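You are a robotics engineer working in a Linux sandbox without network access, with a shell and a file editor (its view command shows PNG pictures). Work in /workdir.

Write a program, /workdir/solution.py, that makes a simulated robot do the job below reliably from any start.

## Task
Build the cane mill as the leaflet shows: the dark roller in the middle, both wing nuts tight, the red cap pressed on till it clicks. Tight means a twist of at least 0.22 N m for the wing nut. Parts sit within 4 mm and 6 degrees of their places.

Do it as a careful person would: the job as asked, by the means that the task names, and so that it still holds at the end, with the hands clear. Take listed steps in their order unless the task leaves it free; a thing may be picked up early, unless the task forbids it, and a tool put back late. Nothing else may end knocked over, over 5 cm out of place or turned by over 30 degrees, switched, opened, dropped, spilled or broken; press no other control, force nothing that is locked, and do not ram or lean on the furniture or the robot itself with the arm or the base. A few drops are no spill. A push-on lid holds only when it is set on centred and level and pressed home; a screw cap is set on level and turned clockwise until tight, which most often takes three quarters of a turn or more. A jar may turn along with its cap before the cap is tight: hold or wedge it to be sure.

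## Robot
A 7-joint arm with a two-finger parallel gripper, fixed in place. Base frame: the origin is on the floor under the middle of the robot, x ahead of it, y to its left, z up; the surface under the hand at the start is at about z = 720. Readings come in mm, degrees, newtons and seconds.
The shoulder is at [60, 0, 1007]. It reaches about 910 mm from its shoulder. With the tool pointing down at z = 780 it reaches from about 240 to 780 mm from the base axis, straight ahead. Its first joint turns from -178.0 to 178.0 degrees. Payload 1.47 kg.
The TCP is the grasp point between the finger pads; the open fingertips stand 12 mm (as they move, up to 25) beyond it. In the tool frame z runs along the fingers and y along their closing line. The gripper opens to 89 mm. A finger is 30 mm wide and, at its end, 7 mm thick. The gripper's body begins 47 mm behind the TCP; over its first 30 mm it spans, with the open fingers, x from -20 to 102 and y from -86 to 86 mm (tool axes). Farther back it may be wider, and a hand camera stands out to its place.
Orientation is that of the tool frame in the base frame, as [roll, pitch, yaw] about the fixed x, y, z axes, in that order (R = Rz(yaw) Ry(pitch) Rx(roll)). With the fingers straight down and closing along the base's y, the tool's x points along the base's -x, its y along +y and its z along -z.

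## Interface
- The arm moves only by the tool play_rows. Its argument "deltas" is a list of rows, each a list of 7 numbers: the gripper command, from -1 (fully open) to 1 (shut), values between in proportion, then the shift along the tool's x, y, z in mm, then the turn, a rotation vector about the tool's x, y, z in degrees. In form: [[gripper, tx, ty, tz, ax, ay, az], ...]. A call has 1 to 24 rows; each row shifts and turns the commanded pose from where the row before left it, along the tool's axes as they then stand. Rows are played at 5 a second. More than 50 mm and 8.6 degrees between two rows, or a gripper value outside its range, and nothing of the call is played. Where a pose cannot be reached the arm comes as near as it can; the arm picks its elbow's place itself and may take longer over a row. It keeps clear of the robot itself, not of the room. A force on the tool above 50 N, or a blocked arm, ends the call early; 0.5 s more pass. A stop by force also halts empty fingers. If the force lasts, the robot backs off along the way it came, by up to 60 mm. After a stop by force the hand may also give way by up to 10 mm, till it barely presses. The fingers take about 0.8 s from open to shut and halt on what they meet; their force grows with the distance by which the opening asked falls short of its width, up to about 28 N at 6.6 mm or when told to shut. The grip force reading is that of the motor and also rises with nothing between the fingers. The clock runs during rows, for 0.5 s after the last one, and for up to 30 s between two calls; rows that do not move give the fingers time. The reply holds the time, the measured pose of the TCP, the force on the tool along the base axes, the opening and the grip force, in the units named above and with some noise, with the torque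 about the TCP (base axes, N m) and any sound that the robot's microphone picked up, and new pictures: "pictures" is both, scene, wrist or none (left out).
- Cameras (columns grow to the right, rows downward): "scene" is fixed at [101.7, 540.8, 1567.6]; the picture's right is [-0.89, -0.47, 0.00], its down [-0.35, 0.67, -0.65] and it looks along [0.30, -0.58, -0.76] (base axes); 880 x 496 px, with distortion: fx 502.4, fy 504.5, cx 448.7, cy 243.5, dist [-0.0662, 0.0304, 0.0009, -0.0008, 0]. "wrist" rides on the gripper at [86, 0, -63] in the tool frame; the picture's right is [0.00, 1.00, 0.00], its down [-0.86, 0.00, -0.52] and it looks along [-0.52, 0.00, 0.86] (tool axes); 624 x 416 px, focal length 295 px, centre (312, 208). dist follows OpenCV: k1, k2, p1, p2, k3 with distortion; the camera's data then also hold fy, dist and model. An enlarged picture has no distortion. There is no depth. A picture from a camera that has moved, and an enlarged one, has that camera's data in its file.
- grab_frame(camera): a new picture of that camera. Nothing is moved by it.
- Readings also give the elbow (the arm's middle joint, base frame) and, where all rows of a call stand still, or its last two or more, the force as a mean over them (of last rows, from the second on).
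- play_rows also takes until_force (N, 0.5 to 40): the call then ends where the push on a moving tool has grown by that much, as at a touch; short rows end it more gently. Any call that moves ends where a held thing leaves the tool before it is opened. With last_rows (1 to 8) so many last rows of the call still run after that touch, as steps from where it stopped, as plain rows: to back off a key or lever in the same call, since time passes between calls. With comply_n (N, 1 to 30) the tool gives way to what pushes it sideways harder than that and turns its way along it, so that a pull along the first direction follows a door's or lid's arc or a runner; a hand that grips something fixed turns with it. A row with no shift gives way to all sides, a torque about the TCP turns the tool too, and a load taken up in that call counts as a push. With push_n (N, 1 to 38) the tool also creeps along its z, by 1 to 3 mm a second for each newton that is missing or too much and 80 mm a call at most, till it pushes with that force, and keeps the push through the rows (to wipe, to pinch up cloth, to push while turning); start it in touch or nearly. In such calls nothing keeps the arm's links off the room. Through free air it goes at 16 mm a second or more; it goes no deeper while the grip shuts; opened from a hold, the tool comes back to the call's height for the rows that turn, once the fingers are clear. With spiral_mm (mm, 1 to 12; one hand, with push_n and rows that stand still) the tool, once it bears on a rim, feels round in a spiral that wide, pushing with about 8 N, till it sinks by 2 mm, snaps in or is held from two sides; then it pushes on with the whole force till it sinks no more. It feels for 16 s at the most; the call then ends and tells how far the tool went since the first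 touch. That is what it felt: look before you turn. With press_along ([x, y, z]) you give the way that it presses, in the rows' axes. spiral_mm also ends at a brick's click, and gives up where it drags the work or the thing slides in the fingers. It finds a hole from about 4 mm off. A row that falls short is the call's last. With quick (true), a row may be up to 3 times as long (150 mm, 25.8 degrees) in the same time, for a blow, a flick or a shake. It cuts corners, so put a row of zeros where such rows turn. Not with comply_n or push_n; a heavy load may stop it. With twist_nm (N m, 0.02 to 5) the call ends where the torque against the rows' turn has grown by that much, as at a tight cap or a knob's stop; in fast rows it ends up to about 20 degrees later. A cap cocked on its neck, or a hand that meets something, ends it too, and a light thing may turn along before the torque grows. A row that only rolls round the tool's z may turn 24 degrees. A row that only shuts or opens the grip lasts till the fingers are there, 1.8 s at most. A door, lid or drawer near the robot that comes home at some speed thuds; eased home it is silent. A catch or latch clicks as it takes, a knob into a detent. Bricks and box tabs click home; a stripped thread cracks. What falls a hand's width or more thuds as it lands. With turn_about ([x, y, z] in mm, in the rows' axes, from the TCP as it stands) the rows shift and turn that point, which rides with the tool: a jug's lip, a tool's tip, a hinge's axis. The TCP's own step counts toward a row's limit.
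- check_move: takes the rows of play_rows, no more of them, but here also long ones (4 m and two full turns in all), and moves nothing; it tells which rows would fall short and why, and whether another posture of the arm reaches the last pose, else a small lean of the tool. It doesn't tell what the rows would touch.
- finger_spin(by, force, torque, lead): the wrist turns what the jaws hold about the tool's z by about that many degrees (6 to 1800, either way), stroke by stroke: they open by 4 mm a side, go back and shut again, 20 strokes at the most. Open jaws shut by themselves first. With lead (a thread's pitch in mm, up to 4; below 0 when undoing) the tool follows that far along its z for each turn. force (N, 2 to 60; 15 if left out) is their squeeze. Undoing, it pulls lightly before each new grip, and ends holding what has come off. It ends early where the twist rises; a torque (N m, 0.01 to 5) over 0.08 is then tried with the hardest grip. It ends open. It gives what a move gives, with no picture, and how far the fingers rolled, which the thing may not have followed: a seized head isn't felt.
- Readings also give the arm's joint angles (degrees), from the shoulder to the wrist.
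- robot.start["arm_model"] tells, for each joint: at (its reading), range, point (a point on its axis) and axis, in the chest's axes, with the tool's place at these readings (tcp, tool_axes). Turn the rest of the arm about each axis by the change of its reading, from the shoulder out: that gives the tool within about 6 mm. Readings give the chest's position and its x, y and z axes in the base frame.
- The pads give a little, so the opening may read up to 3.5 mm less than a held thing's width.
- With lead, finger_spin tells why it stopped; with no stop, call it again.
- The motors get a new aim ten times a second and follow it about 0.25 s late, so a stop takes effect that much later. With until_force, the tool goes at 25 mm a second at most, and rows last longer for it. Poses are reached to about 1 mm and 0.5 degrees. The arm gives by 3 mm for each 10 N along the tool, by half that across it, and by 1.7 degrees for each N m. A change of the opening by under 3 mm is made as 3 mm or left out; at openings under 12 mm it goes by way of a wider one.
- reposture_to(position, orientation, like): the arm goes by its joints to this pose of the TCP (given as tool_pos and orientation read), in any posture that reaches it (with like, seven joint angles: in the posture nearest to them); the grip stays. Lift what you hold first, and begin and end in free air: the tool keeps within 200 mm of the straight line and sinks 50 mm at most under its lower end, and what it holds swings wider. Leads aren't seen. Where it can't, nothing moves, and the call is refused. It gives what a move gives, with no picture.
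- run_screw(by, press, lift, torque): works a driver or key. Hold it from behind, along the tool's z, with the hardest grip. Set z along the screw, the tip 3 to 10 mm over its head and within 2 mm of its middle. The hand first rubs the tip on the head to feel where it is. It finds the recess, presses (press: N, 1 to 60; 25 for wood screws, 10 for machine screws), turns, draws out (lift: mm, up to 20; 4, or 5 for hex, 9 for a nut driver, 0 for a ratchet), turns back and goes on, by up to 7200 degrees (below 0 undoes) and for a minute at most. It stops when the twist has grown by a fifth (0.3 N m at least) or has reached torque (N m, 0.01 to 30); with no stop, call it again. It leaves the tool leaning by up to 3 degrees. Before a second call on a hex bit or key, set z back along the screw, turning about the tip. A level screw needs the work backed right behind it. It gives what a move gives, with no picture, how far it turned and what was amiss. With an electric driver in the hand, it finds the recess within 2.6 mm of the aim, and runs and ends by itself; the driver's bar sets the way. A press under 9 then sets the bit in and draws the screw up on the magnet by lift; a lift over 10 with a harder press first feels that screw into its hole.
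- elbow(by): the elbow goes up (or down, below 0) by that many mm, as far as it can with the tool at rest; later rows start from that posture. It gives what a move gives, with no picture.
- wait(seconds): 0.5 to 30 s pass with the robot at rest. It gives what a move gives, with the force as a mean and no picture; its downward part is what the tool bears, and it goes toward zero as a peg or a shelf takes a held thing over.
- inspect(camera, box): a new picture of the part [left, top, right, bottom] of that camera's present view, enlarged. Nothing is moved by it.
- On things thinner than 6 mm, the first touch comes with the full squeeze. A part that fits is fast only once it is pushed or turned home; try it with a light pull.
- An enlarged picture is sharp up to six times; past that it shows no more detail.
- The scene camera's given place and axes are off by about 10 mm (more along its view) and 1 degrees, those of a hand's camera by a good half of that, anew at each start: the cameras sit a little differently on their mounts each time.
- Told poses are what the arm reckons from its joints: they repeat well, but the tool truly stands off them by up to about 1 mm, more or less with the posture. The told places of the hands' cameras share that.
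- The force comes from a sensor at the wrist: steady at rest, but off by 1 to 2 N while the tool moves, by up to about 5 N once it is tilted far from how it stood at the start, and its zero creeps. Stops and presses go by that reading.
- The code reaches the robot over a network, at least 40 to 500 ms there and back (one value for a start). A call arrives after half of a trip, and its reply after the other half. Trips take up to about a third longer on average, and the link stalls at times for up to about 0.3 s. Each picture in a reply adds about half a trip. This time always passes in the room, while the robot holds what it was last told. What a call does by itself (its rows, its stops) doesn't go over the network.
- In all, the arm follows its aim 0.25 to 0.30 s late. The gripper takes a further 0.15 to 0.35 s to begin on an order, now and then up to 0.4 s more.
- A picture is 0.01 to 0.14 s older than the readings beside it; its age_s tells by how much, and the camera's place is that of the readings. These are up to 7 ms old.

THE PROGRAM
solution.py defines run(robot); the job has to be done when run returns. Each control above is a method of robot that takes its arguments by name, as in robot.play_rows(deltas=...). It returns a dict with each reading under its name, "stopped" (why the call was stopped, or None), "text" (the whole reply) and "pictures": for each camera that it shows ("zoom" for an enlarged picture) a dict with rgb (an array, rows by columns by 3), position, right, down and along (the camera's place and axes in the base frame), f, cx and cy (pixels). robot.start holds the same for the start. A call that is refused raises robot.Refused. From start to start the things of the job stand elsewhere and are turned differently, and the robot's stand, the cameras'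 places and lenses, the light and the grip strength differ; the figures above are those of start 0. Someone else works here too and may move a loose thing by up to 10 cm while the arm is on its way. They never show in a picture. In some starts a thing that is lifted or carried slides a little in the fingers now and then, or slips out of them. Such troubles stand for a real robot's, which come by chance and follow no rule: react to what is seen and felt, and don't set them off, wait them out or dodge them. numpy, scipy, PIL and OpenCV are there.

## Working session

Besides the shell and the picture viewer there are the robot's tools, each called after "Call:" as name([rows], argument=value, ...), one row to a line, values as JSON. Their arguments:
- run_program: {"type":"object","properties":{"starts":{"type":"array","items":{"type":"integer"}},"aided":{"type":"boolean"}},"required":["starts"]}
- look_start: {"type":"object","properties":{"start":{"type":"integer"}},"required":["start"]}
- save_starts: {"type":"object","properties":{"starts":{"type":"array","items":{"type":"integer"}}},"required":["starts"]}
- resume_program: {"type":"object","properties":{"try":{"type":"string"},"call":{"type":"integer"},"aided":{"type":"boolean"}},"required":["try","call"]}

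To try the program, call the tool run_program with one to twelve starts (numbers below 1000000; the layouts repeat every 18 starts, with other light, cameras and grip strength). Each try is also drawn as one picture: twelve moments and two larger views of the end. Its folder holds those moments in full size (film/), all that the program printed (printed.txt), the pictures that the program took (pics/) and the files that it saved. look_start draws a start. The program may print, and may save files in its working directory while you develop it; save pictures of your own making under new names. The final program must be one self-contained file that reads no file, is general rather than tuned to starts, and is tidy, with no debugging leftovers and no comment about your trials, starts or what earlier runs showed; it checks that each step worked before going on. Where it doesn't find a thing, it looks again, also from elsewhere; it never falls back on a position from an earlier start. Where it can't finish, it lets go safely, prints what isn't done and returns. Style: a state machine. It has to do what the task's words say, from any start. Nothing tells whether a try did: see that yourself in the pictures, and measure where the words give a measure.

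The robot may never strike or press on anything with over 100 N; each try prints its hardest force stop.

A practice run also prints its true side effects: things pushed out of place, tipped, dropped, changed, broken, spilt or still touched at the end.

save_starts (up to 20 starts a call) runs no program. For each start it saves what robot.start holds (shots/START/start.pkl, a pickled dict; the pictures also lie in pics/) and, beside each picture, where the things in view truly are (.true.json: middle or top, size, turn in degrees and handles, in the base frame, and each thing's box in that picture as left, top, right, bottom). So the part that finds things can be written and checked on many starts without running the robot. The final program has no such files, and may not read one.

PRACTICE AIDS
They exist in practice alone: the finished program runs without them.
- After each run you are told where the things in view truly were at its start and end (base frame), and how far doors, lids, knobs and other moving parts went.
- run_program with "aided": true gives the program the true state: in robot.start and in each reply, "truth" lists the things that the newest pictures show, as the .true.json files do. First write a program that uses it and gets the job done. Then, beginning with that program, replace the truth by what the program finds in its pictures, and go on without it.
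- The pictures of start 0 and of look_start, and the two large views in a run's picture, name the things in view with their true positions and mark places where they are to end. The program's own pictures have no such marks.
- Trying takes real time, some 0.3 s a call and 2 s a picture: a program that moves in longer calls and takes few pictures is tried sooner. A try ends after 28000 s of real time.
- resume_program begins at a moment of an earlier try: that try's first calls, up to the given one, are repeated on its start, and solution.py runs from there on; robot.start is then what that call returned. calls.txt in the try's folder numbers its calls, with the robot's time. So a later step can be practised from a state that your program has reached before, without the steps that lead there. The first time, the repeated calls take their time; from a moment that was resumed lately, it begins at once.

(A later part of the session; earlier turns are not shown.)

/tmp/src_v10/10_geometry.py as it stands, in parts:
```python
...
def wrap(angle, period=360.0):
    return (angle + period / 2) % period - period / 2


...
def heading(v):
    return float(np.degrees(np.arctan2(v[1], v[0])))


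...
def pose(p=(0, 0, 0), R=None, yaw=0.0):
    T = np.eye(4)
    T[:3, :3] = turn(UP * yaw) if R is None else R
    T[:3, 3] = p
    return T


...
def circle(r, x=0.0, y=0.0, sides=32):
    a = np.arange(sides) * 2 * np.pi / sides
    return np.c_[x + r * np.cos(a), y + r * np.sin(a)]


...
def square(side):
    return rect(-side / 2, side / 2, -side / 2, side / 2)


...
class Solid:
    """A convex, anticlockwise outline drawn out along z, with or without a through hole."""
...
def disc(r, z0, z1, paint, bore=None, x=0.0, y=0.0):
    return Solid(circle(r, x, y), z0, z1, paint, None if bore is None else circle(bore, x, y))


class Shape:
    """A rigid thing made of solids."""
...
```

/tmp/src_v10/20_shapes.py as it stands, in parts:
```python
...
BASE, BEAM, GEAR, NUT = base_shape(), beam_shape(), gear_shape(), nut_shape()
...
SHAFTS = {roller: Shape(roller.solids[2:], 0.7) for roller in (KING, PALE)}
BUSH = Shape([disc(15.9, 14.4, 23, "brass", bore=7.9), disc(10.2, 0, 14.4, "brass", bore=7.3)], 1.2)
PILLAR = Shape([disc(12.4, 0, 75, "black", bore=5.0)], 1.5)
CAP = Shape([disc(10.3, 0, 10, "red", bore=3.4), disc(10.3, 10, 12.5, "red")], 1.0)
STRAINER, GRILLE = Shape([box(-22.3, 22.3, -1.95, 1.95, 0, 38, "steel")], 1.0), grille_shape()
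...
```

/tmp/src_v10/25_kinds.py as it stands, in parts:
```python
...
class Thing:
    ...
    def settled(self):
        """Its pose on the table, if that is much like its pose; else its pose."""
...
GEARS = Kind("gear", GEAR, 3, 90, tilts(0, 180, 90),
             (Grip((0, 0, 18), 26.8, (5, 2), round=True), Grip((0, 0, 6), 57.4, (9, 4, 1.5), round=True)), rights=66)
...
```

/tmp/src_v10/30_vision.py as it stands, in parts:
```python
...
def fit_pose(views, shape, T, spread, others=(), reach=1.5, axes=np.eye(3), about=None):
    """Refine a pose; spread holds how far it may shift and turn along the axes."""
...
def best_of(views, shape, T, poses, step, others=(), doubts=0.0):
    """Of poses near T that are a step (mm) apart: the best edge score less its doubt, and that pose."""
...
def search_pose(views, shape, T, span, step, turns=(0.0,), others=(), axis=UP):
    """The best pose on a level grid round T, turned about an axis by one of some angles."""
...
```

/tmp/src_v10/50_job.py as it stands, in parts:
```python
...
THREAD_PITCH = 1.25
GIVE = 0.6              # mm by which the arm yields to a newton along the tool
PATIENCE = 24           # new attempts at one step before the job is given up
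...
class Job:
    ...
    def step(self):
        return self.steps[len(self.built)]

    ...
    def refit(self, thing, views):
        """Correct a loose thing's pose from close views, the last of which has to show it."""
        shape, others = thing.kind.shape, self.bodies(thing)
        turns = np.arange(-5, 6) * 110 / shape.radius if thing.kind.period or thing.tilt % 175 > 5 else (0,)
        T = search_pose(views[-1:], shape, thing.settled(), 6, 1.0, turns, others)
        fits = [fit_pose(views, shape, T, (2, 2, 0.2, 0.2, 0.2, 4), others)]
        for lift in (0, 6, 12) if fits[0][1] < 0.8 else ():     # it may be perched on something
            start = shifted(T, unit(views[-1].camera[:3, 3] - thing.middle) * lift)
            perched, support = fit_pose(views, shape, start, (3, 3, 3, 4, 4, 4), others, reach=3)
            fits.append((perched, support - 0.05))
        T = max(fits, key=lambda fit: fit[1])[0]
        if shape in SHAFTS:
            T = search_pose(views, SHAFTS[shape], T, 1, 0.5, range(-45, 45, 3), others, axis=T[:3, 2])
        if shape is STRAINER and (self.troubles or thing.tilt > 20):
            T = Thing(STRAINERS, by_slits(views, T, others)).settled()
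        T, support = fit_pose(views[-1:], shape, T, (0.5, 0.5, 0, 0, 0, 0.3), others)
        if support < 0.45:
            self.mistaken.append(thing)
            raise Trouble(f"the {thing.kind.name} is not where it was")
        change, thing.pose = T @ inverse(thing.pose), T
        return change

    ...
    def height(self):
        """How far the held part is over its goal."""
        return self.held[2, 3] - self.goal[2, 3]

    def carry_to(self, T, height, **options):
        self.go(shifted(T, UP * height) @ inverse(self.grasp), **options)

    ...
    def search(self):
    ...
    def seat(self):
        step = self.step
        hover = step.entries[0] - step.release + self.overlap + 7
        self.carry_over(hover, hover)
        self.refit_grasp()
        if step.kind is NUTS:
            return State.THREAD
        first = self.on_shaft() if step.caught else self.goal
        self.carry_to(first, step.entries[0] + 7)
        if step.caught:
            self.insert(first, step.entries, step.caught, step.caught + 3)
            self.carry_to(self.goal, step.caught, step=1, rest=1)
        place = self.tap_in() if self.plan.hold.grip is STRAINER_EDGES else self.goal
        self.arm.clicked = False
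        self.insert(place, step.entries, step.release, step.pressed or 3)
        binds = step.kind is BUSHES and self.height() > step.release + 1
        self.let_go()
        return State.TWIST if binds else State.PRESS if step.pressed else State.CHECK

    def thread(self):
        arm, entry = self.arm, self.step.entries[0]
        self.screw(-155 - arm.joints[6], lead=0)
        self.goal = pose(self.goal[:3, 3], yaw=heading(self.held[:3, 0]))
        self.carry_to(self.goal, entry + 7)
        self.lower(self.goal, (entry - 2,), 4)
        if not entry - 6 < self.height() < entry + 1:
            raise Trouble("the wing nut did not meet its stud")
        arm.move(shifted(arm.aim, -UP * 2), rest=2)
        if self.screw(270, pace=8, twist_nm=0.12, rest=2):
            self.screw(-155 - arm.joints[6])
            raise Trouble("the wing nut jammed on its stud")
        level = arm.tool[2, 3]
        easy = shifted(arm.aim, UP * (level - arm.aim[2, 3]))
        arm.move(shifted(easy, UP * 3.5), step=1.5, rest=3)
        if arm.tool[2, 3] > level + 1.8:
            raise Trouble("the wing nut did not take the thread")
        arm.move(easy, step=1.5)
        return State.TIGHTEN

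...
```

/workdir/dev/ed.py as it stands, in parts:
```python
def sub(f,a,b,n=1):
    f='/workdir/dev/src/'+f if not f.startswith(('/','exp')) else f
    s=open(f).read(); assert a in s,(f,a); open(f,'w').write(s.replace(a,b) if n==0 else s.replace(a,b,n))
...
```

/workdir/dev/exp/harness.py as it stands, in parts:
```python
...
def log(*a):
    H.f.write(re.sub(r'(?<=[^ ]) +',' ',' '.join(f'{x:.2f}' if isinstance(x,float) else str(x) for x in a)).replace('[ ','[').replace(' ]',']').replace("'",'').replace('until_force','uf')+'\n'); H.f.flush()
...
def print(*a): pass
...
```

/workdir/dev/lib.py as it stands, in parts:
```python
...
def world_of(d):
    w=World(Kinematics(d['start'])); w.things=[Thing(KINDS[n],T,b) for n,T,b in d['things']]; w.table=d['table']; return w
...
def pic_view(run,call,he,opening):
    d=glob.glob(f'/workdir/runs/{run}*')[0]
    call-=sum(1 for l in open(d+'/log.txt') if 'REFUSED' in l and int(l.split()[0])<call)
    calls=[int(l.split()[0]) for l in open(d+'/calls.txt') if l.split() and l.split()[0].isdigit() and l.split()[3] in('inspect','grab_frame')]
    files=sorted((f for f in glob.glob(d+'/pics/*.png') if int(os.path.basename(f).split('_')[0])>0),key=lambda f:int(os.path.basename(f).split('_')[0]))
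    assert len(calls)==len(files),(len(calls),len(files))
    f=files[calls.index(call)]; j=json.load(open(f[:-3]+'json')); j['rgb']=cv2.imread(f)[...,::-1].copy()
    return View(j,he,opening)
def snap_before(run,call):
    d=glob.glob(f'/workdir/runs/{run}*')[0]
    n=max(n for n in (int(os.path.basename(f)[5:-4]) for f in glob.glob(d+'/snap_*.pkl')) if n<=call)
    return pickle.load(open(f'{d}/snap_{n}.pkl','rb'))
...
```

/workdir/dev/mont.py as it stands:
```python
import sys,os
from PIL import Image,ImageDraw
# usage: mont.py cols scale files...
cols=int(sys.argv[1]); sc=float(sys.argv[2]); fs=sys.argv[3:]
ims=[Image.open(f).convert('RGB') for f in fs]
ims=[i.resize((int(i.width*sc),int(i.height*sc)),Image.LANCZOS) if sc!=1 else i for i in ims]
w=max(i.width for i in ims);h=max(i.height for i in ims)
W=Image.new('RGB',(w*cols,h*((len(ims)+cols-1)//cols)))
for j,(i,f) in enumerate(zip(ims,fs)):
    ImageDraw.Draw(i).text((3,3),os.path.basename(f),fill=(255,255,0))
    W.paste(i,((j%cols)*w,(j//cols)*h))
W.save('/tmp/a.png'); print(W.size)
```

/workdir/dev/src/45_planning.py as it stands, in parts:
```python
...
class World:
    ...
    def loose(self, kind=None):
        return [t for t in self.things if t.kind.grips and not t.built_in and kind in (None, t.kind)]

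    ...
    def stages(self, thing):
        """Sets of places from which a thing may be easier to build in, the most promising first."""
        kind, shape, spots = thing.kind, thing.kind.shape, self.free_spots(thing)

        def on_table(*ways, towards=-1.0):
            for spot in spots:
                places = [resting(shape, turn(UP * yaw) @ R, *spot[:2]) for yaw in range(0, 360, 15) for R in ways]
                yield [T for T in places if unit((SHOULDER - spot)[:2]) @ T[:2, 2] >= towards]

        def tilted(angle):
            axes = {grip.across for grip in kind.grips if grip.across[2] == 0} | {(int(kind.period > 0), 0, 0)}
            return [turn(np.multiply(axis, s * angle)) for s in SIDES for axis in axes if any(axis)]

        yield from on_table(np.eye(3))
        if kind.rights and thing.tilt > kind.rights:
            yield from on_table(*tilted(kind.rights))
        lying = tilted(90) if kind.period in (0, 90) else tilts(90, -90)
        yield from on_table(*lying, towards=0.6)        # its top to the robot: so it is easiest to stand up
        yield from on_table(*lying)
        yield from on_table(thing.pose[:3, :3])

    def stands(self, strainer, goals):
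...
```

View /tmp/a.png

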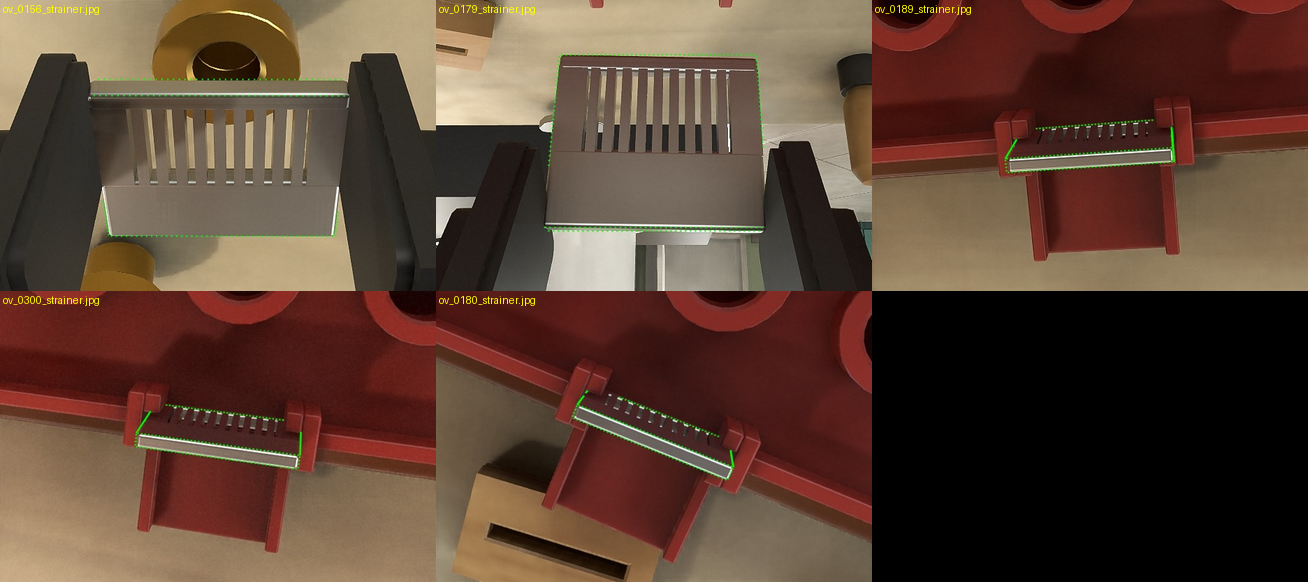

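```bash
cd /workdir/dev; R=../runs/046_start112; python mont.py 4 0.55 $R/ov_0793_gear.jpg $R/ov_0832_x.jpg $R/ov_0841_gear.jpg $R/ov_0856_x.jpg $R/ov_0865_crank.jpg $R/ov_0882_crank.jpg $R/ov_0898_crank.jpg $R/ov_0911_red_cap.jpg $R/ov_1021_red_cap.jpg $R/ov_1027_red_cap.jpg $R/ov_1203_red_cap.jpg $R/ov_1282_red_cap.jpg | tail -1; awk '$1>=746 && $1<=770' $R/log.txt | cut -c1-210 | grep -v reposture; grep -E "^  (plan|found)" $R/log.txt | tail -34 | cut -c1-140
```

```text
(1372, 684)
  746 fit x s 0.90 d(tool) [2. 0.6 -0.] rot [-0. 0. -0.1]
  747 t1431 rows 1r z14 -> part [2. -0.9 195.2] yaw -179.6 tilt 0.3 e[-0. -0.2 0.2] F [-0.5 -0.2 -0.9] Mz 0.01 w 26.80 
  748 t1434 rows 14r z40 {uf: 6} -> part [2. -0.3 177.2] yaw -179.7 tilt 0.2 F [-1.3 0.4 0.6] Mz 0.00 w 26.80 @9: touch
  749 t1435 rows 8r z22 {uf: 9} -> part [2.6 -0.4 177.3] yaw -179.7 tilt 0.2 F [-0.9 0.1 -0.2] Mz 0.01 w 26.80 @4: touch
  750 t1452 rows 5r z0 {push_n: 9, spiral_mm: 2.5, press_along: [-0.003083561384753784, -0.0007426607955257148, 0.9999949700394148]} -> part [2.9 -2.4 177.4] yaw -178.5 tilt 0.6 F [-2.8 0.9 7.] Mz -0.02 w 26.80
  751 t1454 rows 8r z22 {uf: 6} -> part [2. -2.3 177.8] yaw 179.1 tilt 0.5 F [0.7 1.4 1.2] Mz 0.02 w 26.80 @4: touch
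  752 t1455 rows 8r z21 {uf: 9} -> part [1.2 -1.6 178.1] yaw 177.8 tilt 0.6 F [0.5 1.6 1.8] Mz 0.02 w 26.80 @4: touch
  753 t1458 rows 12r z0 {push_n: 6, press_along: [-0.002993695599159849, -0.0007013114197207932, 0.9999952729633035]} -> part [0.8 -2.1 177.3] yaw 177.5 tilt 1.0 F [1. 2.1 4.4] Mz 0.01 w 26.80 
  754 t1475 rows 5r z0 {push_n: 9, spiral_mm: 2.5, press_along: [-0.002993695599159849, -0.0007013114197207932, 0.9999952729633035]} -> part [2.2 -1. 176.5] yaw 177.1 tilt 0.8 F [-0.8 3. 7.1] Mz 0.02 w 26.40 we
  755 t1477 rows 8r z21 {uf: 6} -> part [1.8 -1.7 176.5] yaw -179.5 tilt 0.1 F [-2. 1.1 2.6] Mz 0.01 w 26.40 @3: touch
  756 t1478 rows 8r z19 {uf: 9} -> part [1.8 -1.5 176.4] yaw -179.5 tilt 0.3 F [-1.5 0.4 1.5] Mz 0.02 w 26.40 @4: touch
  757 t1481 rows 12r z0 {push_n: 6, press_along: [-0.0029812754149345553, -0.0006363237533323796, 0.9999953535336961]} -> part [2.2 -1.3 176.5] yaw -179.4 tilt 0.2 F [-3.5 1.3 3.6] Mz 0.01 w 26.40 
  758 t1498 rows 5r z0 {push_n: 9, spiral_mm: 2.5, press_along: [-0.0029812754149345553, -0.0006363237533323796, 0.9999953535336961]} -> part [0.9 -0.4 175.5] yaw 179.9 tilt 2.3 F [-1.9 0.6 7.1] Mz 0.07 w 26.40
  759 t1499 rows 7r z20 {uf: 6} -> part [2.1 0.6 175.5] yaw -179.0 tilt 0.2 F [-3. -1.5 2.6] Mz 0.01 w 26.40 @3: touch
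  760 t1501 rows 7r z19 {uf: 9} -> part [2.2 0.8 175.6] yaw -178.9 tilt 0.9 F [-2.9 -2.2 2.6] Mz 0.03 w 26.40 @3: touch
  761 t1504 rows 12r z0 {push_n: 6, press_along: [-0.0035368528104381216, -0.009495048874656293, 0.999948666041945]} -> part [2.7 1.2 175.9] yaw -178.8 tilt 1.1 F [-4.4 -2.1 3.5] Mz 0.04 w 26.40 
  762 t1518 rows 5r z0 {push_n: 9, spiral_mm: 2.5, press_along: [-0.0035368528104381216, -0.009495048874656293, 0.999948666041945]} -> part [-0.1 1. 141.1] yaw -178.8 tilt 3.1 F [-1.1 -1.1 6.] Mz 0.01 w 26.40 w
  763 t1520 rows 2r z0 {uf: 6} -> part [-0.1 1. 141.1] yaw -178.9 tilt 3.1 e[0. 0. 0.] F [-0.9 -0.5 1.3] Mz 0.01 w 26.40 
  764 t1523 rows 16r z-14 -> part [0.5 -0.5 155.1] yaw -179.8 tilt 0.1 e[0.4 -0.4 -0.4] F [-1.1 -0.1 -0.7] Mz 0.02 w 26.40 
  765 t1526 rows 9r z20 {uf: 6} -> part [1. 0.1 140.3] yaw -179.8 tilt 0.1 F [-1.3 -0.2 0.9] Mz 0.02 w 26.40 @8: touch
  766 t1527 rows 3r z0 -> at [482.8 70. 897.2] e[0.9 0.2 0.2] F [-0.9 -0.3 1.] Mz 0.02 w 34.00 
766 [3894s] CHECK middle gear
  767 t1529 rows 6r z-100 -> at [481.9 70.3 997.8] e[-0. 0.5 0.4] F [-0.5 -0.1 1.] Mz 0.01 w 34.00 
  769 t1531 rows 4r z0 -> at [482. 9.6 997.8] e[0.1 -0.2 0.4] F [-0.7 -0.5 0.9] Mz 0.01 w 34.00 
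  770 fit gear s 0.81 d(tool) [1.8 0.3 -0.5] rot [0.2 -0. 1.5]
770 [3901s] CHOOSE left gear
770 [3902s] LOCATE left gear
  found [crank [437.5 77. 911.2]@5 s0.87] missing [] leads []
  plan crank [437.5 77. 911.2]@5 build=True g0 hc0.0 c0.7 lean 5/0 spin 18/9 to [481.1 69.8 910.]
  plan red cap [594.5 -196.7 726.2]@0 build=True g0 hc0.0 c0.0 lean 0/0 spin -5/-6 to [481.1 69.8 928.9]
  found [red cap [483.9 -251.8 731.5]@86 s0.88] missing [] leads []
  plan red cap [483.9 -251.8 731.5]@86 build=False g0 hc0.0 c2.5 lean 16/25 spin -84/0 to [461.2 -231.7 751.]
  found [red cap [463.1 -232.4 726.2]@0 s0.84] missing [] leads []
  plan red cap [463.1 -232.4 726.2]@0 build=True g0 hc0.0 c0.0 lean 0/0 spin 0/-6 to [481.1 69.8 928.9]
  found [] missing [red cap] leads [array([464., -216., 729.])]
  found [red cap [463.3 -216.9 731.1]@94 s0.81] missing [] leads []
  plan red cap [463.3 -216.9 731.1]@94 build=False g0 hc1.4 c4.3 lean 24/25 spin 84/0 to [460. -230.9 754.2]
  found [red cap [458.1 -229.8 726.2]@180 s0.71] missing [] leads []
  plan red cap [458.1 -229.8 726.2]@180 build=False g0 hc1.4 c1.4 lean 0/0 spin -2/-2 to [467. -235. 747.1]
  found [red cap [467.2 -234.8 729.7]@177 s0.91] missing [] leads []
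  plan red cap [467.2 -234.8 729.7]@177 build=False g0 hc1.4 c1.8 lean 3/3 spin 6/6 to [467.1 -236.1 747.6]
  found [red cap [466.6 -233.9 726.2]@180 s0.73] missing [] leads []
  plan red cap [466.6 -233.9 726.2]@180 build=False g0 hc1.4 c1.4 lean 0/0 spin -6/-6 to [467. -235. 747.1]
  found [red cap [468.5 -234.9 726.2]@180 s0.74] missing [] leads []
  plan red cap [468.5 -234.9 726.2]@180 build=False g0 hc1.4 c1.4 lean 0/0 spin -2/-2 to [467. -235. 747.1]
  found [red cap [466.5 -234.6 726.2]@180 s0.73] missing [] leads []
  plan red cap [466.5 -234.6 726.2]@180 build=False g0 hc1.4 c1.4 lean 0/0 spin -5/-5 to [467. -235. 747.1]
  found [red cap [468.2 -234.4 726.2]@180 s0.72] missing [] leads []
  plan red cap [468.2 -234.4 726.2]@180 build=False g0 hc1.4 c1.4 lean 0/0 spin -1/-1 to [467. -235. 747.1]
  found [red cap [467.5 -235.1 726.2]@180 s0.71] missing [] leads []
  plan red cap [467.5 -235.1 726.2]@180 build=False g0 hc1.4 c1.4 lean 0/0 spin -4/-4 to [467. -235. 747.1]
  found [red cap [467.5 -235. 726.2]@180 s0.74] missing [] leads []
  plan red cap [467.5 -235. 726.2]@180 build=False g0 hc1.4 c1.4 lean 0/0 spin -4/-4 to [467. -235. 747.1]
  found [red cap [467.1 -234.1 726.2]@180 s0.72] missing [] leads []
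  plan red cap [467.1 -234.1 726.2]@180 build=False g0 hc1.4 c1.4 lean 0/0 spin 0/0 to [467. -235. 747.1]
  found [red cap [467.6 -234.8 729.7]@177 s0.90] missing [] leads []
  plan red cap [467.6 -234.8 729.7]@177 build=False g1 hc4.3 c10.7 lean 27/60 spin -132/137 to [486.1 -229.9 747.]
  found [red cap [470.3 -234.7 731.3]@83 s0.88] missing [] leads []
  plan red cap [470.3 -234.7 731.3]@83 build=False g0 hc0.9 c3.9 lean 7/35 spin 136/0 to [462.9 -232.6 752.8]
  found [red cap [467.1 -234.3 726.2]@0 s0.83] missing [] leads []
  plan red cap [467.1 -234.3 726.2]@0 build=True g0 hc0.0 c0.0 lean 0/0 spin -2/-6 to [481.1 69.8 928.9]
```

View /tmp/a.png

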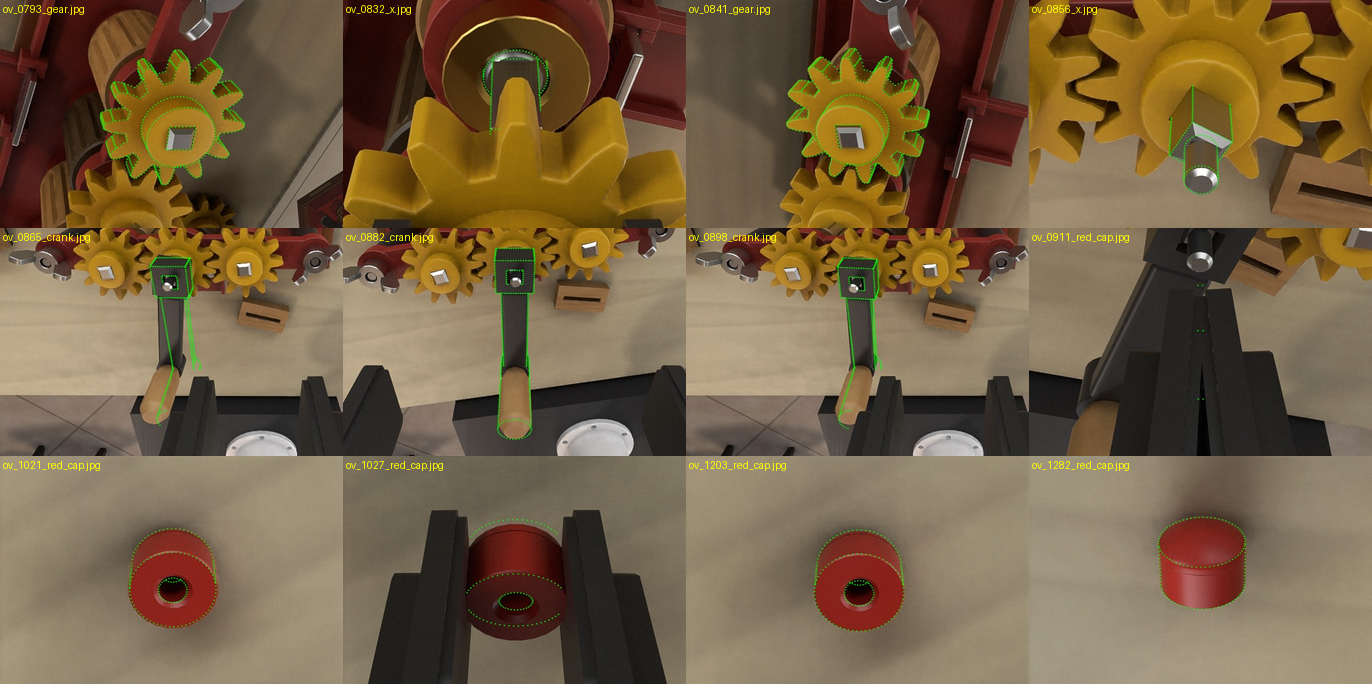

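```bash
cd /workdir/dev; cat > t3_.py <<'E'
from lib import *
import re
HOLE=Shape([Solid(circle(8),11.6,22,'yellow',square(10.2))],0.7)
for f in sorted(glob.glob('/workdir/runs/04[16]*/log.txt')):
    run=f.split('/')[3]; L=open(f).read().split('\n'); out=''
    for i,l in enumerate(L):
        m=re.match(r'(\d+) \[\d+s\] PICK .*gear',l)
        if not m: continue
        c=int(m[1]); d=snap_before(run,c); w=world_of(d)
        pl=[x for x in L[:i] if x.startswith('  plan')][-1]
        if 'plan gear' not in pl: continue
        p=np.array(re.search(r'\[(.*?)\]',pl)[1].split(),float); t=min(w.loose(GEARS),key=lambda t:np.linalg.norm(t.middle-p))
        try: V=[pic_view(run,k,d['he'],88.8) for k in (c-3,c)]
        except Exception as e: out+=' nov'; continue
        T=search_pose(V[-1:],GEAR,t.settled(),6,1.0,np.arange(-5,6)*3.5); T,_=fit_pose(V,GEAR,T,(2,2,.2,.2,.2,4))
        s=[fit_pose(V,GEAR,T@pose(yaw=a),(.3,.3,0,0,0,.3),reach=1)[1] for a in (0,30,60)]
        s2=[best_of(V,GEAR,T@pose(yaw=a),[T@pose(yaw=a)],0.7)[0] for a in (0,30,60)]
        out+=f' {c}:'+'/'.join(f'{x:.2f}' for x in s)+'|'+'/'.join(f'{x:.2f}' for x in s2)+('!!' if np.argmax(s) else '')
    print(run[9:],out)
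E
python t3_.py; sed -n '/^def best_of/,/^def search_pose/p' src/30_vision.py; W=170 ./v.sh 046_start112 540 566 | grep -vE "repo ->|review" | cut -c1-170; W=170 ./v.sh 046_start113 66 100 | grep -vE "repo ->|review" | sed 's/press_along: \[[^]]*\]//' | cut -c1-190
```

```text
100  765:0.84/0.81/0.81|0.79/0.74/0.75 789:0.86/0.83/0.84|0.78/0.75/0.76 813:0.85/0.81/0.82|0.78/0.74/0.76 838:0.88/0.85/0.85|0.80/0.77/0.78
104  837:0.67/0.65/0.65|0.71/0.69/0.69 862:0.78/0.75/0.75|0.75/0.73/0.72 886:0.80/0.77/0.78|0.77/0.74/0.74
90  746:0.66/0.65/0.64|0.69/0.67/0.66 770:0.86/0.84/0.84|0.76/0.75/0.74 794:0.81/0.78/0.77|0.77/0.74/0.74
91  675:0.86/0.84/0.83|0.78/0.77/0.75 698:0.88/0.85/0.85|0.78/0.77/0.76 721:0.82/0.79/0.80|0.78/0.75/0.75 738:0.85/0.83/0.82|0.75/0.73/0.72 760:0.85/0.83/0.82|0.77/0.75/0.73
97  733:0.83/0.81/0.80|0.78/0.75/0.75 756:0.83/0.79/0.81|0.77/0.74/0.76 780:0.88/0.85/0.84|0.80/0.77/0.77
99  824:0.84/0.80/0.81|0.77/0.73/0.74 848:0.84/0.81/0.82|0.76/0.74/0.73 872:0.84/0.82/0.81|0.77/0.73/0.73
110 
111  854:0.58/0.59/0.58|0.58/0.56/0.55!! 877:0.75/0.74/0.75|0.75/0.72/0.72 903:0.57/0.57/0.57|0.65/0.63/0.61
112  738:0.81/0.80/0.83|0.74/0.74/0.76!! 777:0.84/0.82/0.82|0.77/0.75/0.75 800:0.86/0.83/0.83|0.79/0.76/0.74 824:0.83/0.81/0.81|0.77/0.74/0.75
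113  705:0.86/0.84/0.83|0.78/0.75/0.75 728:0.88/0.85/0.86|0.78/0.75/0.75 752:0.86/0.84/0.84|0.78/0.76/0.76
114  672:0.83/0.79/0.80|0.75/0.72/0.72 696:0.84/0.81/0.82|0.76/0.74/0.73 719:0.85/0.82/0.83|0.77/0.74/0.74
116  728:0.85/0.82/0.82|0.78/0.76/0.75 752:0.85/0.83/0.81|0.78/0.76/0.77 776:0.87/0.84/0.84|0.77/0.76/0.75
def best_of(views, shape, T, poses, step, others=(), doubts=0.0):
    """Of poses near T that are a step (mm) apart: the best edge score less its doubt, and that pose."""
    total, count = np.zeros(len(poses)), 0
    for view in views:
        points, directions = view.outline(shape, T, others, most=200)
        if len(points) > 10:
            blur = step * view.scale(apply(T, shape.middle))
            total += len(points) * view.edge_scores(points, directions, np.asarray(poses), blur)
            count += len(points)
    scores = total / max(count, 1) - doubts
    return (scores.max(), poses[scores.argmax()]) if count else (0.0, T)


def search_pose(views, shape, T, span, step, turns=(0.0,), others=(), axis=UP):
  540 1r z-1 -> at [349. -385.8 850.6] e[0.7 -0.1 0.2] F [-0.3 0.1 0.] w 20.40 
  541 13r z90 {uf: 8} -> at [348.6 -386.1 760.7] e[0.3 -0.5 0.3] F [-0.1 0.3 -0.2] w 20.40 
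  542 3r z0 -> at [348.5 -386. 760.5] e[0.2 -0.4 0.1] F [-0.1 0.2 -0.2] w 5.20 
542 SEAT left wing nut
  way low 33 z [64 64 64 135 196 229 253 229]
  543 24r z-193 -> part [41.3 -54. 196.8] yaw -155.9 tilt 0.5 e[0.1 -0.2 0.2] F [-0.3 0.1 -0.2] w 4.80 
  544 11r z34 -> part [0.1 105.8 162.9] yaw -149.9 tilt 0.0 e[0.3 -0. 0.3] F [-0.2 0.1 -0.7] w 4.80 
  545 fit wing_nut s 0.85 d(tool) [0.8 1. -1.4] rot [-0. -0.1 0.2]
545 THREAD left wing nut
  546 13r z0 -> part [1. 105.9 164.1] yaw -2.4 tilt 0.2 e[0.4 -0. 0.2] F [0. 0.2 -0.3] w 4.80 
  547 1r z14 -> part [0.1 106. 150.1] yaw -2.6 tilt 0.2 e[0. -0. 0.4] F [-0.8 0. -0.3] w 4.80 
  548 16r z22 {uf: 4} -> part [0.1 106.5 144.1] yaw -2.6 tilt 0.2 F [-0.5 0. -0.2] w 4.80 @4: touch
548 TROUBLE in thread: the wing nut did not meet its stud
548 RECOVER left wing nut
  549 4r z0 -> part [0.2 106.6 144.2] yaw -2.6 tilt 0.2 e[0.1 0.6 -0.] F [-0.7 0. -0.3] w 4.80 
549 SEAT left wing nut
  way low 26 z [206 206 206 206 211 211 206 206]
  550 24r z-24 -> part [-0.4 105.6 167.8] yaw -143.5 tilt 0.2 e[-0. -0. 0.1] F [-0.5 -0.2 -0.3] w 4.80 
  551 4r z4 -> part [-0.3 105.6 163.3] yaw -150.0 tilt 0.2 e[0.2 -0. -0.6] F [-0.4 0.1 -0.2] w 4.80 
  552 fit wing_nut s 0.85 d(tool) [0.9 0.6 -0.2] rot [-0.1 0. -0.]
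552 THREAD left wing nut
  553 13r z0 -> part [1. 106.1 163.6] yaw -2.4 tilt 0.3 e[0.4 -0. -0.4] F [-0.3 -0.2 -0.4] w 4.80 
  554 1r z14 -> part [-0. 106.2 150.1] yaw -2.6 tilt 0.3 e[-0.2 0. 0.4] F [-0.2 -0.2 -0.6] w 4.80 
  555 16r z22 {uf: 4} -> part [0.6 106.2 144.5] yaw -2.6 tilt 0.3 F [-0.3 -0.3 0.1] w 4.80 @4: touch
555 TROUBLE in thread: the wing nut did not meet its stud
555 RECOVER left wing nut
  556 4r z0 -> part [0.6 106.2 144.5] yaw -2.6 tilt 0.3 e[0.4 0. -0.2] F [-0.3 -0. 0.1] w 4.80 
556 SEAT left wing nut
  way low 26 z [206 206 206 206 211 211 206 206]
  557 24r z-23 -> part [0. 105.7 167.3] yaw -143.4 tilt 0.1 e[0.4 -0.1 -0.5] F [-0.4 0.2 -0.5] w 4.80 
  558 4r z4 -> part [0.1 105.5 163.5] yaw -150.0 tilt 0.1 e[0.5 -0.3 -0.5] F [-0.3 0. -0.4] w 4.80 
  559 fit wing_nut s 0.86 d(tool) [0.6 0.8 -0.2] rot [-0.1 0.1 -0.]
559 THREAD left wing nut
  560 13r z0 -> part [1.2 105.7 163.3] yaw -2.6 tilt 0.1 e[0.7 -0.4 -0.7] F [-0.3 0. -0.4] w 4.80 
  561 1r z14 -> part [0.4 106.3 149.1] yaw -2.8 tilt 0.1 e[0.5 0.3 -0.6] F [-0.4 -0.3 -0.4] w 4.80 
  562 13r z22 {uf: 4} -> part [-0.1 106.5 143.6] yaw -2.8 tilt 0.1 F [-0.5 0.4 0.2] w 4.80 @4: touch
  563 3r z2 -> part [-0.4 106.7 143.4] yaw -2.8 tilt 0.1 e[-0.3 0.6 1.8] F [-2.2 0.1 3.6] w 4.80 
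  564 24r z1 {twist_nm: 0.12} -> part [-0.6 106.3 140.3] yaw 166.6 tilt 0.2 e[-0.5 0.3 -0.6] F [-2.5 1.8 -1.4] Mz 0.04 w 4.80 
  565 12r z0 {twist_nm: 0.12} -> part [-1.2 105.6 140.4] yaw 87.2 tilt 0.2 e[-1.1 -0.4 -0.3] F [-4.3 0.5 -0.3] Mz 0.04 w 5.20 
  566 6r z-3 -> part [-1.1 105.6 140.4] yaw 87.3 tilt 0.1 e[-1.1 -0.4 -3.5] F [-2.8 0.6 -8.5] w 4.80 
  66 fit strainer s 0.81 d(tool) [0.7 0.5 -0.1] rot [-0.3 0.2 1.]
  66 fit strainer s 0.96 d(tool) [0.4 0.1 -0.] rot [-0. -0. -0.]
66 PICK strainer
  67 3r z0 -> at [409.6 -89.6 855.6] e[-0.2 -0.3 0.3] F [-0.2 0.1 -0.2] w 19.50 
  68 1r z-0 -> at [410.5 -90. 855.6] e[0.2 -0.5 -0.1] F [0. -0.1 -0.5] w 19.50 
  69 13r z90 {uf: 8} -> at [410. -89.6 765.9] e[-0.2 -0.1 0.2] F [-0.1 0.2 -0.3] w 19.50 
  70 3r z0 -> at [410. -89.6 765.8] e[-0.2 -0.1 0.1] F [-0.1 0.3 -0.3] w 3.90 
70 SEAT strainer
  way low 29 z [88 110 122 122 122 122 122 122 122]
  71 24r z-76 -> part [-60.4 -11.7 81.3] yaw 117.4 tilt 0.2 e[-0.1 0.1 0.4] F [0. 0.2 -0.7] w 3.90 
  72 7r z5 -> part [-49.5 -0.7 75.8] yaw 90.3 tilt 0.1 e[-0. -0.4 -0.1] F [-0.2 0.3 -0.6] w 3.90 
  73 fit strainer s 0.91 d(tool) [0.1 1. -1.3] rot [-0.1 -0.1 -0.3]
  74 1r z23 -> part [-49.8 -0.2 53.3] yaw 90.1 tilt 0.1 e[-0.3 -0.1 -0.5] F [-0.2 0.2 -0.9] w 3.90 
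  75 13r z33 {uf: 6} -> part [-49.2 0. 45.6] yaw 90.1 tilt 0.1 F [0.8 0.2 -0.5] w 3.90 @6: touch
  76 11r z26 {uf: 9} -> part [-49.3 -0.2 45.5] yaw 90.1 tilt 0.1 F [1.2 0.3 -0.2] Mz 0.03 w 3.90 @3: touch
  77 5r z0 {push_n: 9, spiral_mm: 2.5, } -> part [-49.7 -1.1 44.3] yaw 90.7 tilt 0.3 F [-0
  78 10r z23 {uf: 6} -> part [-49.3 -1.2 44.2] yaw 89.6 tilt 0.2 F [-0.3 0.4 0.9] w 3.90 @3: touch
  79 10r z25 {uf: 9} -> part [-48.6 -0.7 44.4] yaw 89.5 tilt 0.2 F [-0.2 0.4 0.1] w 3.90 @2: touch
  80 5r z0 {push_n: 9, spiral_mm: 2.5, } -> part [-48.3 -0.9 44.1] yaw 89.5 tilt 0.4 F [-2.
  81 9r z23 {uf: 6} -> part [-47.9 -1.1 43.7] yaw 89.8 tilt 0.1 F [-0.4 0. 0.] w 3.90 @2: touch
  82 10r z24 {uf: 9} -> part [-48.2 -0.1 43.8] yaw 90.1 tilt 0.2 F [0.1 0.2 0.1] w 3.90 @3: touch
  83 5r z0 {push_n: 9, spiral_mm: 2.5, } -> part [-48.7 0.1 43.3] yaw 89.0 tilt 0.6 F [0.8 
  84 9r z22 {uf: 6} -> part [-48.3 0.1 43.3] yaw 89.3 tilt 0.5 F [-0.5 0.1 0.3] w 3.90 @2: touch
  85 10r z24 {uf: 9} -> part [-49.1 0.3 43.3] yaw 90.3 tilt 0.7 F [-0.3 0.4 1.] w 3.90 @3: touch
  86 5r z0 {push_n: 9, spiral_mm: 2.5, } -> part [-49. 0.2 43.] yaw 90.5 tilt 1.7 F [0.9 0.
86 TROUBLE in seat: the strainer did not go in
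86 RECOVER strainer
  87 4r z0 -> part [-48.9 0.2 43.] yaw 90.5 tilt 1.7 e[0.1 0. 0.] F [-1.1 -3.5 10.5] w 3.90 
87 SEAT strainer
  way low 6 z [122 122 122 118]
  88 8r z-35 -> part [-51.8 1.9 72.3] yaw 90.7 tilt 0.5 e[-1.9 2.1 -6.] F [0.1 0.4 -0.3] w 3.90 
  89 fit strainer s 0.88 d(tool) [0.4 -0.2 14.7] rot [0.6 -0.4 0.3]
  90 1r z4 -> part [-49.2 -0.2 54.4] yaw 89.9 tilt 0.3 e[0.6 -0.2 0.7] F [-0.4 0.2 -0.5] w 3.90 
  91 13r z33 {uf: 6} -> part [-48.8 -0.1 27.8] yaw 89.9 tilt 0.3 F [-0.1 0.1 0.2] w 3.90 @11: touch
  92 3r z0 -> at [480.6 -29. 802.5] e[-0. 0.4 -0.3] F [-0. 0. -0.3] w 10.90 
92 CHECK strainer
  93 8r z-166 -> at [480.6 -29.5 969.2] e[-0. -0.1 -0.1] F [0.1 0.5 -0.4] w 10.90 
  95 4r z0 -> at [420.8 -30. 969.4] e[0.2 -0.7 -0.3] F [-0.4 0.3 -0.1] w 10.90 
  96 fit strainer s 0.94 d(tool) [-0.1 0.7 -1.5] rot [0.3 0.3 0.1]
96 CHOOSE middle lower bush
  plan bush [318.2 241.5 731.5]@0 build=True g0 hc0.0 c0.4 lean 0/0 spin -1/-19 to [529.9 -29.7 791.3]
96 LOCATE middle lower bush
  97 3r z0 -> at [421. -29.9 969.4] e[0.4 -0.6 -0.3] F [0.1 0.3 0.1] w 88.90 
```

```bash
cd /workdir/dev; python - <<'E'
from ed import *
sub('20_shapes.py','''CAP = Shape([disc(10.3, 0, 10, "red", bore=3.4), disc(10.3, 10, 12.5, "red")], 1.0)''',
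'''CAP = Shape([disc(10.3, 0, 10, "red", bore=3.4), disc(10.3, 10, 12.5, "red"),
             Solid(square(0.4), 15.6, 16, "red")], 1.0)       # the last is the top of its dome''')
sub('20_shapes.py','''BUSH = Shape(''','''HUB = Shape(GEAR.solids[1:2], 0.7)
BUSH = Shape(''')
sub('50_job.py','''        if shape is STRAINER and (self.troubles''','''        if shape is GEAR and thing.tilt < 20:       # its teeth repeat more often than its square does
            T = best_of(views, HUB, T, [T @ pose(yaw=yaw) for yaw in (0, 30, 60)], 0.7, others)[1]
        if shape is STRAINER and (self.troubles''')
sub('50_job.py','entry - 6 < self.height() < entry + 1:','entry - 6 < self.height() < entry + 3:')
sub('50_job.py','''            self.carry_to(self.goal, step.caught, step=1, rest=1)
''','''            spin = wrap(heading(self.goal[:3, 0]) - heading(first[:3, 0]))
            if abs(spin) > 2:       # the shaft turns along, but lags by its play
                self.carry_to(self.goal @ pose(yaw=np.copysign(SQUARE_PLAY, spin)), step.caught, step=1, rest=1)
            self.carry_to(self.goal, step.caught, step=1, rest=1)
''')
sub('50_job.py','''GIVE = 0.6 ''','''SQUARE_PLAY = 5.0       # degrees by which a gear or the crank can turn on its shaft
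GIVE = 0.6 ''')
sub('45_planning.py','''        yield from on_table(thing.pose[:3, :3])
''','''        spots = [spot for spot in spots if np.linalg.norm((spot - thing.middle)[:2]) > 60]
        yield from on_table(thing.pose[:3, :3])
''')
E
cat > t3_.py <<'E'
from lib import *
import re
for f in sorted(glob.glob('/workdir/runs/04[16]*/log.txt')):
    run=f.split('/')[3]; L=open(f).read().split('\n'); out=''
    for i,l in enumerate(L):
        m=re.match(r'(\d+) \[\d+s\] PICK .*gear',l)
        if not m: continue
        c=int(m[1]); d=snap_before(run,c); w=world_of(d)
        pl=[x for x in L[:i] if x.startswith('  plan')][-1]
        if 'plan gear' not in pl: continue
        p=np.array(re.search(r'\[(.*?)\]',pl)[1].split(),float); t=min(w.loose(GEARS),key=lambda t:np.linalg.norm(t.middle-p))
        V=[pic_view(run,k,d['he'],88.8) for k in (c-3,c)]
        T=search_pose(V[-1:],GEAR,t.settled(),6,1.0,np.arange(-5,6)*3.5); T,_=fit_pose(V,GEAR,T,(2,2,.2,.2,.2,4))
        s=[best_of(V,HUB,T,[T@pose(yaw=a)],0.7)[0] for a in (0,30,60)]
        out+=f' {c}:'+'/'.join(f'{100*x:.0f}' for x in s)+('!!' if np.argmax(s) else '')
    print(run[9:],out)
E
python t3_.py; sed -n '/    def outline/,/    def edge_scores/p' src/30_vision.py; grep -n "\.middle" src/*.py | grep -i cap
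```

```text
100  765:86/68/64 789:88/70/66 813:86/67/64 838:88/73/67
104  837:82/63/61 862:85/65/61 886:86/69/64
90  746:82/63/57 770:87/66/60 794:85/68/63
91  675:88/70/66 698:88/72/66 721:88/71/65 738:86/67/58 760:87/68/63
97  733:86/68/64 756:84/66/64 780:87/69/66
99  824:87/66/61 848:86/66/61 872:87/67/60
110 
111  854:71/59/56 877:83/67/63 903:73/62/59
112  738:71/68/76!! 777:87/70/63 800:82/66/60 824:83/65/62
113  705:87/69/63 728:88/70/64 752:88/69/64
114  672:85/63/58 696:86/66/59 719:86/65/59
116  728:87/72/68 752:87/71/68 776:88/74/70
    def outline(self, shape, T, others=(), most=500):
        """Points and directions (in the shape's frame) of its edges that this view shows."""
        edges = shape.edges[shape.seen_edges(apply(inverse(T), self.camera[:3, 3]))]
        edges = edges[self.contains(self.project(apply(T, edges[:, :3])))]
        edges = edges[np.linspace(0, len(edges) - 1, min(most, len(edges))).astype(int)]
        edges = edges[~self.hidden(apply(T, edges[:, :3]), others)]
        return edges[:, :3], edges[:, 3:6]

    def shows(self, shape, T, others=()):
        """The share of a shape that is in the picture and not hidden by something else."""
        points = apply(T, shape.samples[::max(1, len(shape.samples) // 40)])
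        return float(np.mean(self.contains(self.project(points)) & ~self.hidden(points, others)))

    def normals(self, in_camera, directions):
        along = self.pixels(in_camera + 0.1 * directions) - self.pixels(in_camera)
        return unit(along)[..., ::-1] * (1, -1)

    def ridges(self, blur):
        """For eight directions, how much each pixel looks like an edge across it (0 to 255)."""
        gx, gy = (cv2.Sobel(self.tones, -1, *d, scale=1 / 8) for d in ((1, 0), (0, 1)))
        xx, xy, yy = (gx * gx).sum(2), (gx * gy).sum(2), (gy * gy).sum(2)
        power = np.hypot(xx - yy, 2 * xy)
        strength, direction = power / (power + EDGE_STEP ** 2), np.arctan2(2 * xy, xx - yy)
        grow = cv2.getStructuringElement(cv2.MORPH_ELLIPSE, (blur | 1, blur | 1))
        layers = [np.uint8(255 * strength * np.maximum(np.cos(direction - k * np.pi / 4), 0) ** 2)
                  for k in range(8)]
        return np.array([cv2.GaussianBlur(cv2.dilate(m, grow), (0, 0), blur / 2) for m in layers])

    def edge_scores(self, points, directions, poses, blur):
```

```bash
cd /workdir/dev; grep -n "HUB\|SQUARE_PLAY\|dome" src/*.py | cut -c1-140; cat > t3_.py <<'E'
from lib import *
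d=snap_before('046_start112',738); w=world_of(d)
for t in w.loose(GEARS): print(t.middle, round(heading(t.pose[:3,0])%90))
E
python t3_.py; cat findtest.py | head -40; sed -n 30,50p plantest.py; ls survey | head -50 | tr '\n' ' '
```

```text
src/20_shapes.py:65:HUB = Shape(GEAR.solids[1:2], 0.7)
src/20_shapes.py:69:             Solid(square(0.4), 15.6, 16, "red")], 1.0)       # the last is the top of its dome
src/50_job.py:7:SQUARE_PLAY = 5.0       # degrees by which a gear or the crank can turn on its shaft
src/50_job.py:240:            T = best_of(views, HUB, T, [T @ pose(yaw=yaw) for yaw in (0, 30, 60)], 0.7, others)[1]
src/50_job.py:478:                self.carry_to(self.goal @ pose(yaw=np.copysign(SQUARE_PLAY, spin)), step.caught, step=1, rest=1)
[ 542.9 -333.2  731. ] 70
[343.8 172.5 731. ] 47
[606.3 -17.8 732.6] 78
exec(open('/workdir/dev/lib.py').read())
def one(s):
    he,L,table=pickle.load(open(f'survey/found{s}.pkl','rb'))
    W=[View(v['pic'],he,88.8) for v in pickle.load(open(f'survey/{s}.pkl','rb'))]
    old=[Thing(KINDS[n],T) for n,T in L]; t=time.time(); hue=table_hue(W); mill=old[0]
    F=Finder(W,hue,[mill,find_leaflet([v for v in W if v.f<1.2*W[0].f],mill)])
    log=[]; rate=F.rate
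    def spy(*a,**k): r=rate(*a,**k); log.extend(r); return r
    F.rate=spy
    for k in(STAND,BLOCK,*PARTS): F.find(k,k.count,k.rests if ALL or k in(KINGS,PALES) else k.rests[:1])
    out=f'== {s} t={time.time()-t:.0f}'
    for k in (STAND,BLOCK,*PARTS):
        got=[x for x in F.known if x.kind is k]; sc=[r[0] for r in log if r[1] in got]
        rej=[r for r in log if r[1].kind is k and not F.clashes(r[1])]
        err=max([min([np.linalg.norm(a.middle-b.middle)+abs(a.tilt-b.tilt)/5 for a in got]+[999]) for b in old if b.kind is k]+[0])
        if len(got)!=k.count or err>4 or min(sc+[1])<.66 or max([r[0] for r in rej]+[0])>.52:
            out+=f' | {k.name} {len(got)}/{k.count} err {err:.0f} min {min(sc+[1]):.2f} rej {max([r[0] for r in rej]+[0]):.2f}'
    import resource; return out+f" mem {resource.getrusage(0).ru_maxrss>>10}"
if __name__=='__main__':
    ALL=sys.argv[1]=='all'; import multiprocessing as mp; cv2.setNumThreads(1)
    with mp.Pool(2) as p:
        for o in p.imap(one,[int(a) for a in sys.argv[2:]]): print(o,flush=True)
    w,mill=layout(s); out=f'== {s}\n'; t0=time.time()
    for step in leaflet_steps():
        o,n,p=do_step(w,mill,step)
        if VERB or not p or p.cost>6 or n>(step.kind is NUTS) or step.kind is NUTS and s<3: out+=f'  {step.name}:{o}\n'
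    return out[:-1]+f'  t={time.time()-t0:.0f}\n'
if __name__=='__main__':
    S=[int(a) for a in sys.argv[1:]]; VERB=len(S)<2
    import multiprocessing as mp
    with mp.Pool(2) as p:
        for o in p.imap(one,S): print(o,end='',flush=True)
0.pkl 1.pkl 10.pkl 11.pkl 12.pkl 13.pkl 14.pkl 15.pkl 16.pkl 17.pkl 2.pkl 3.pkl 4.pkl 5.pkl 6.pkl 7.pkl 8.pkl 9.pkl found0.pkl found1.pkl found10.pkl found11.pkl found12.pkl found13.pkl found14.pkl found15.pkl found16.pkl found17.pkl found2.pkl found3.pkl found4.pkl found5.pkl found6.pkl found7.pkl found8.pkl found9.pkl 
```

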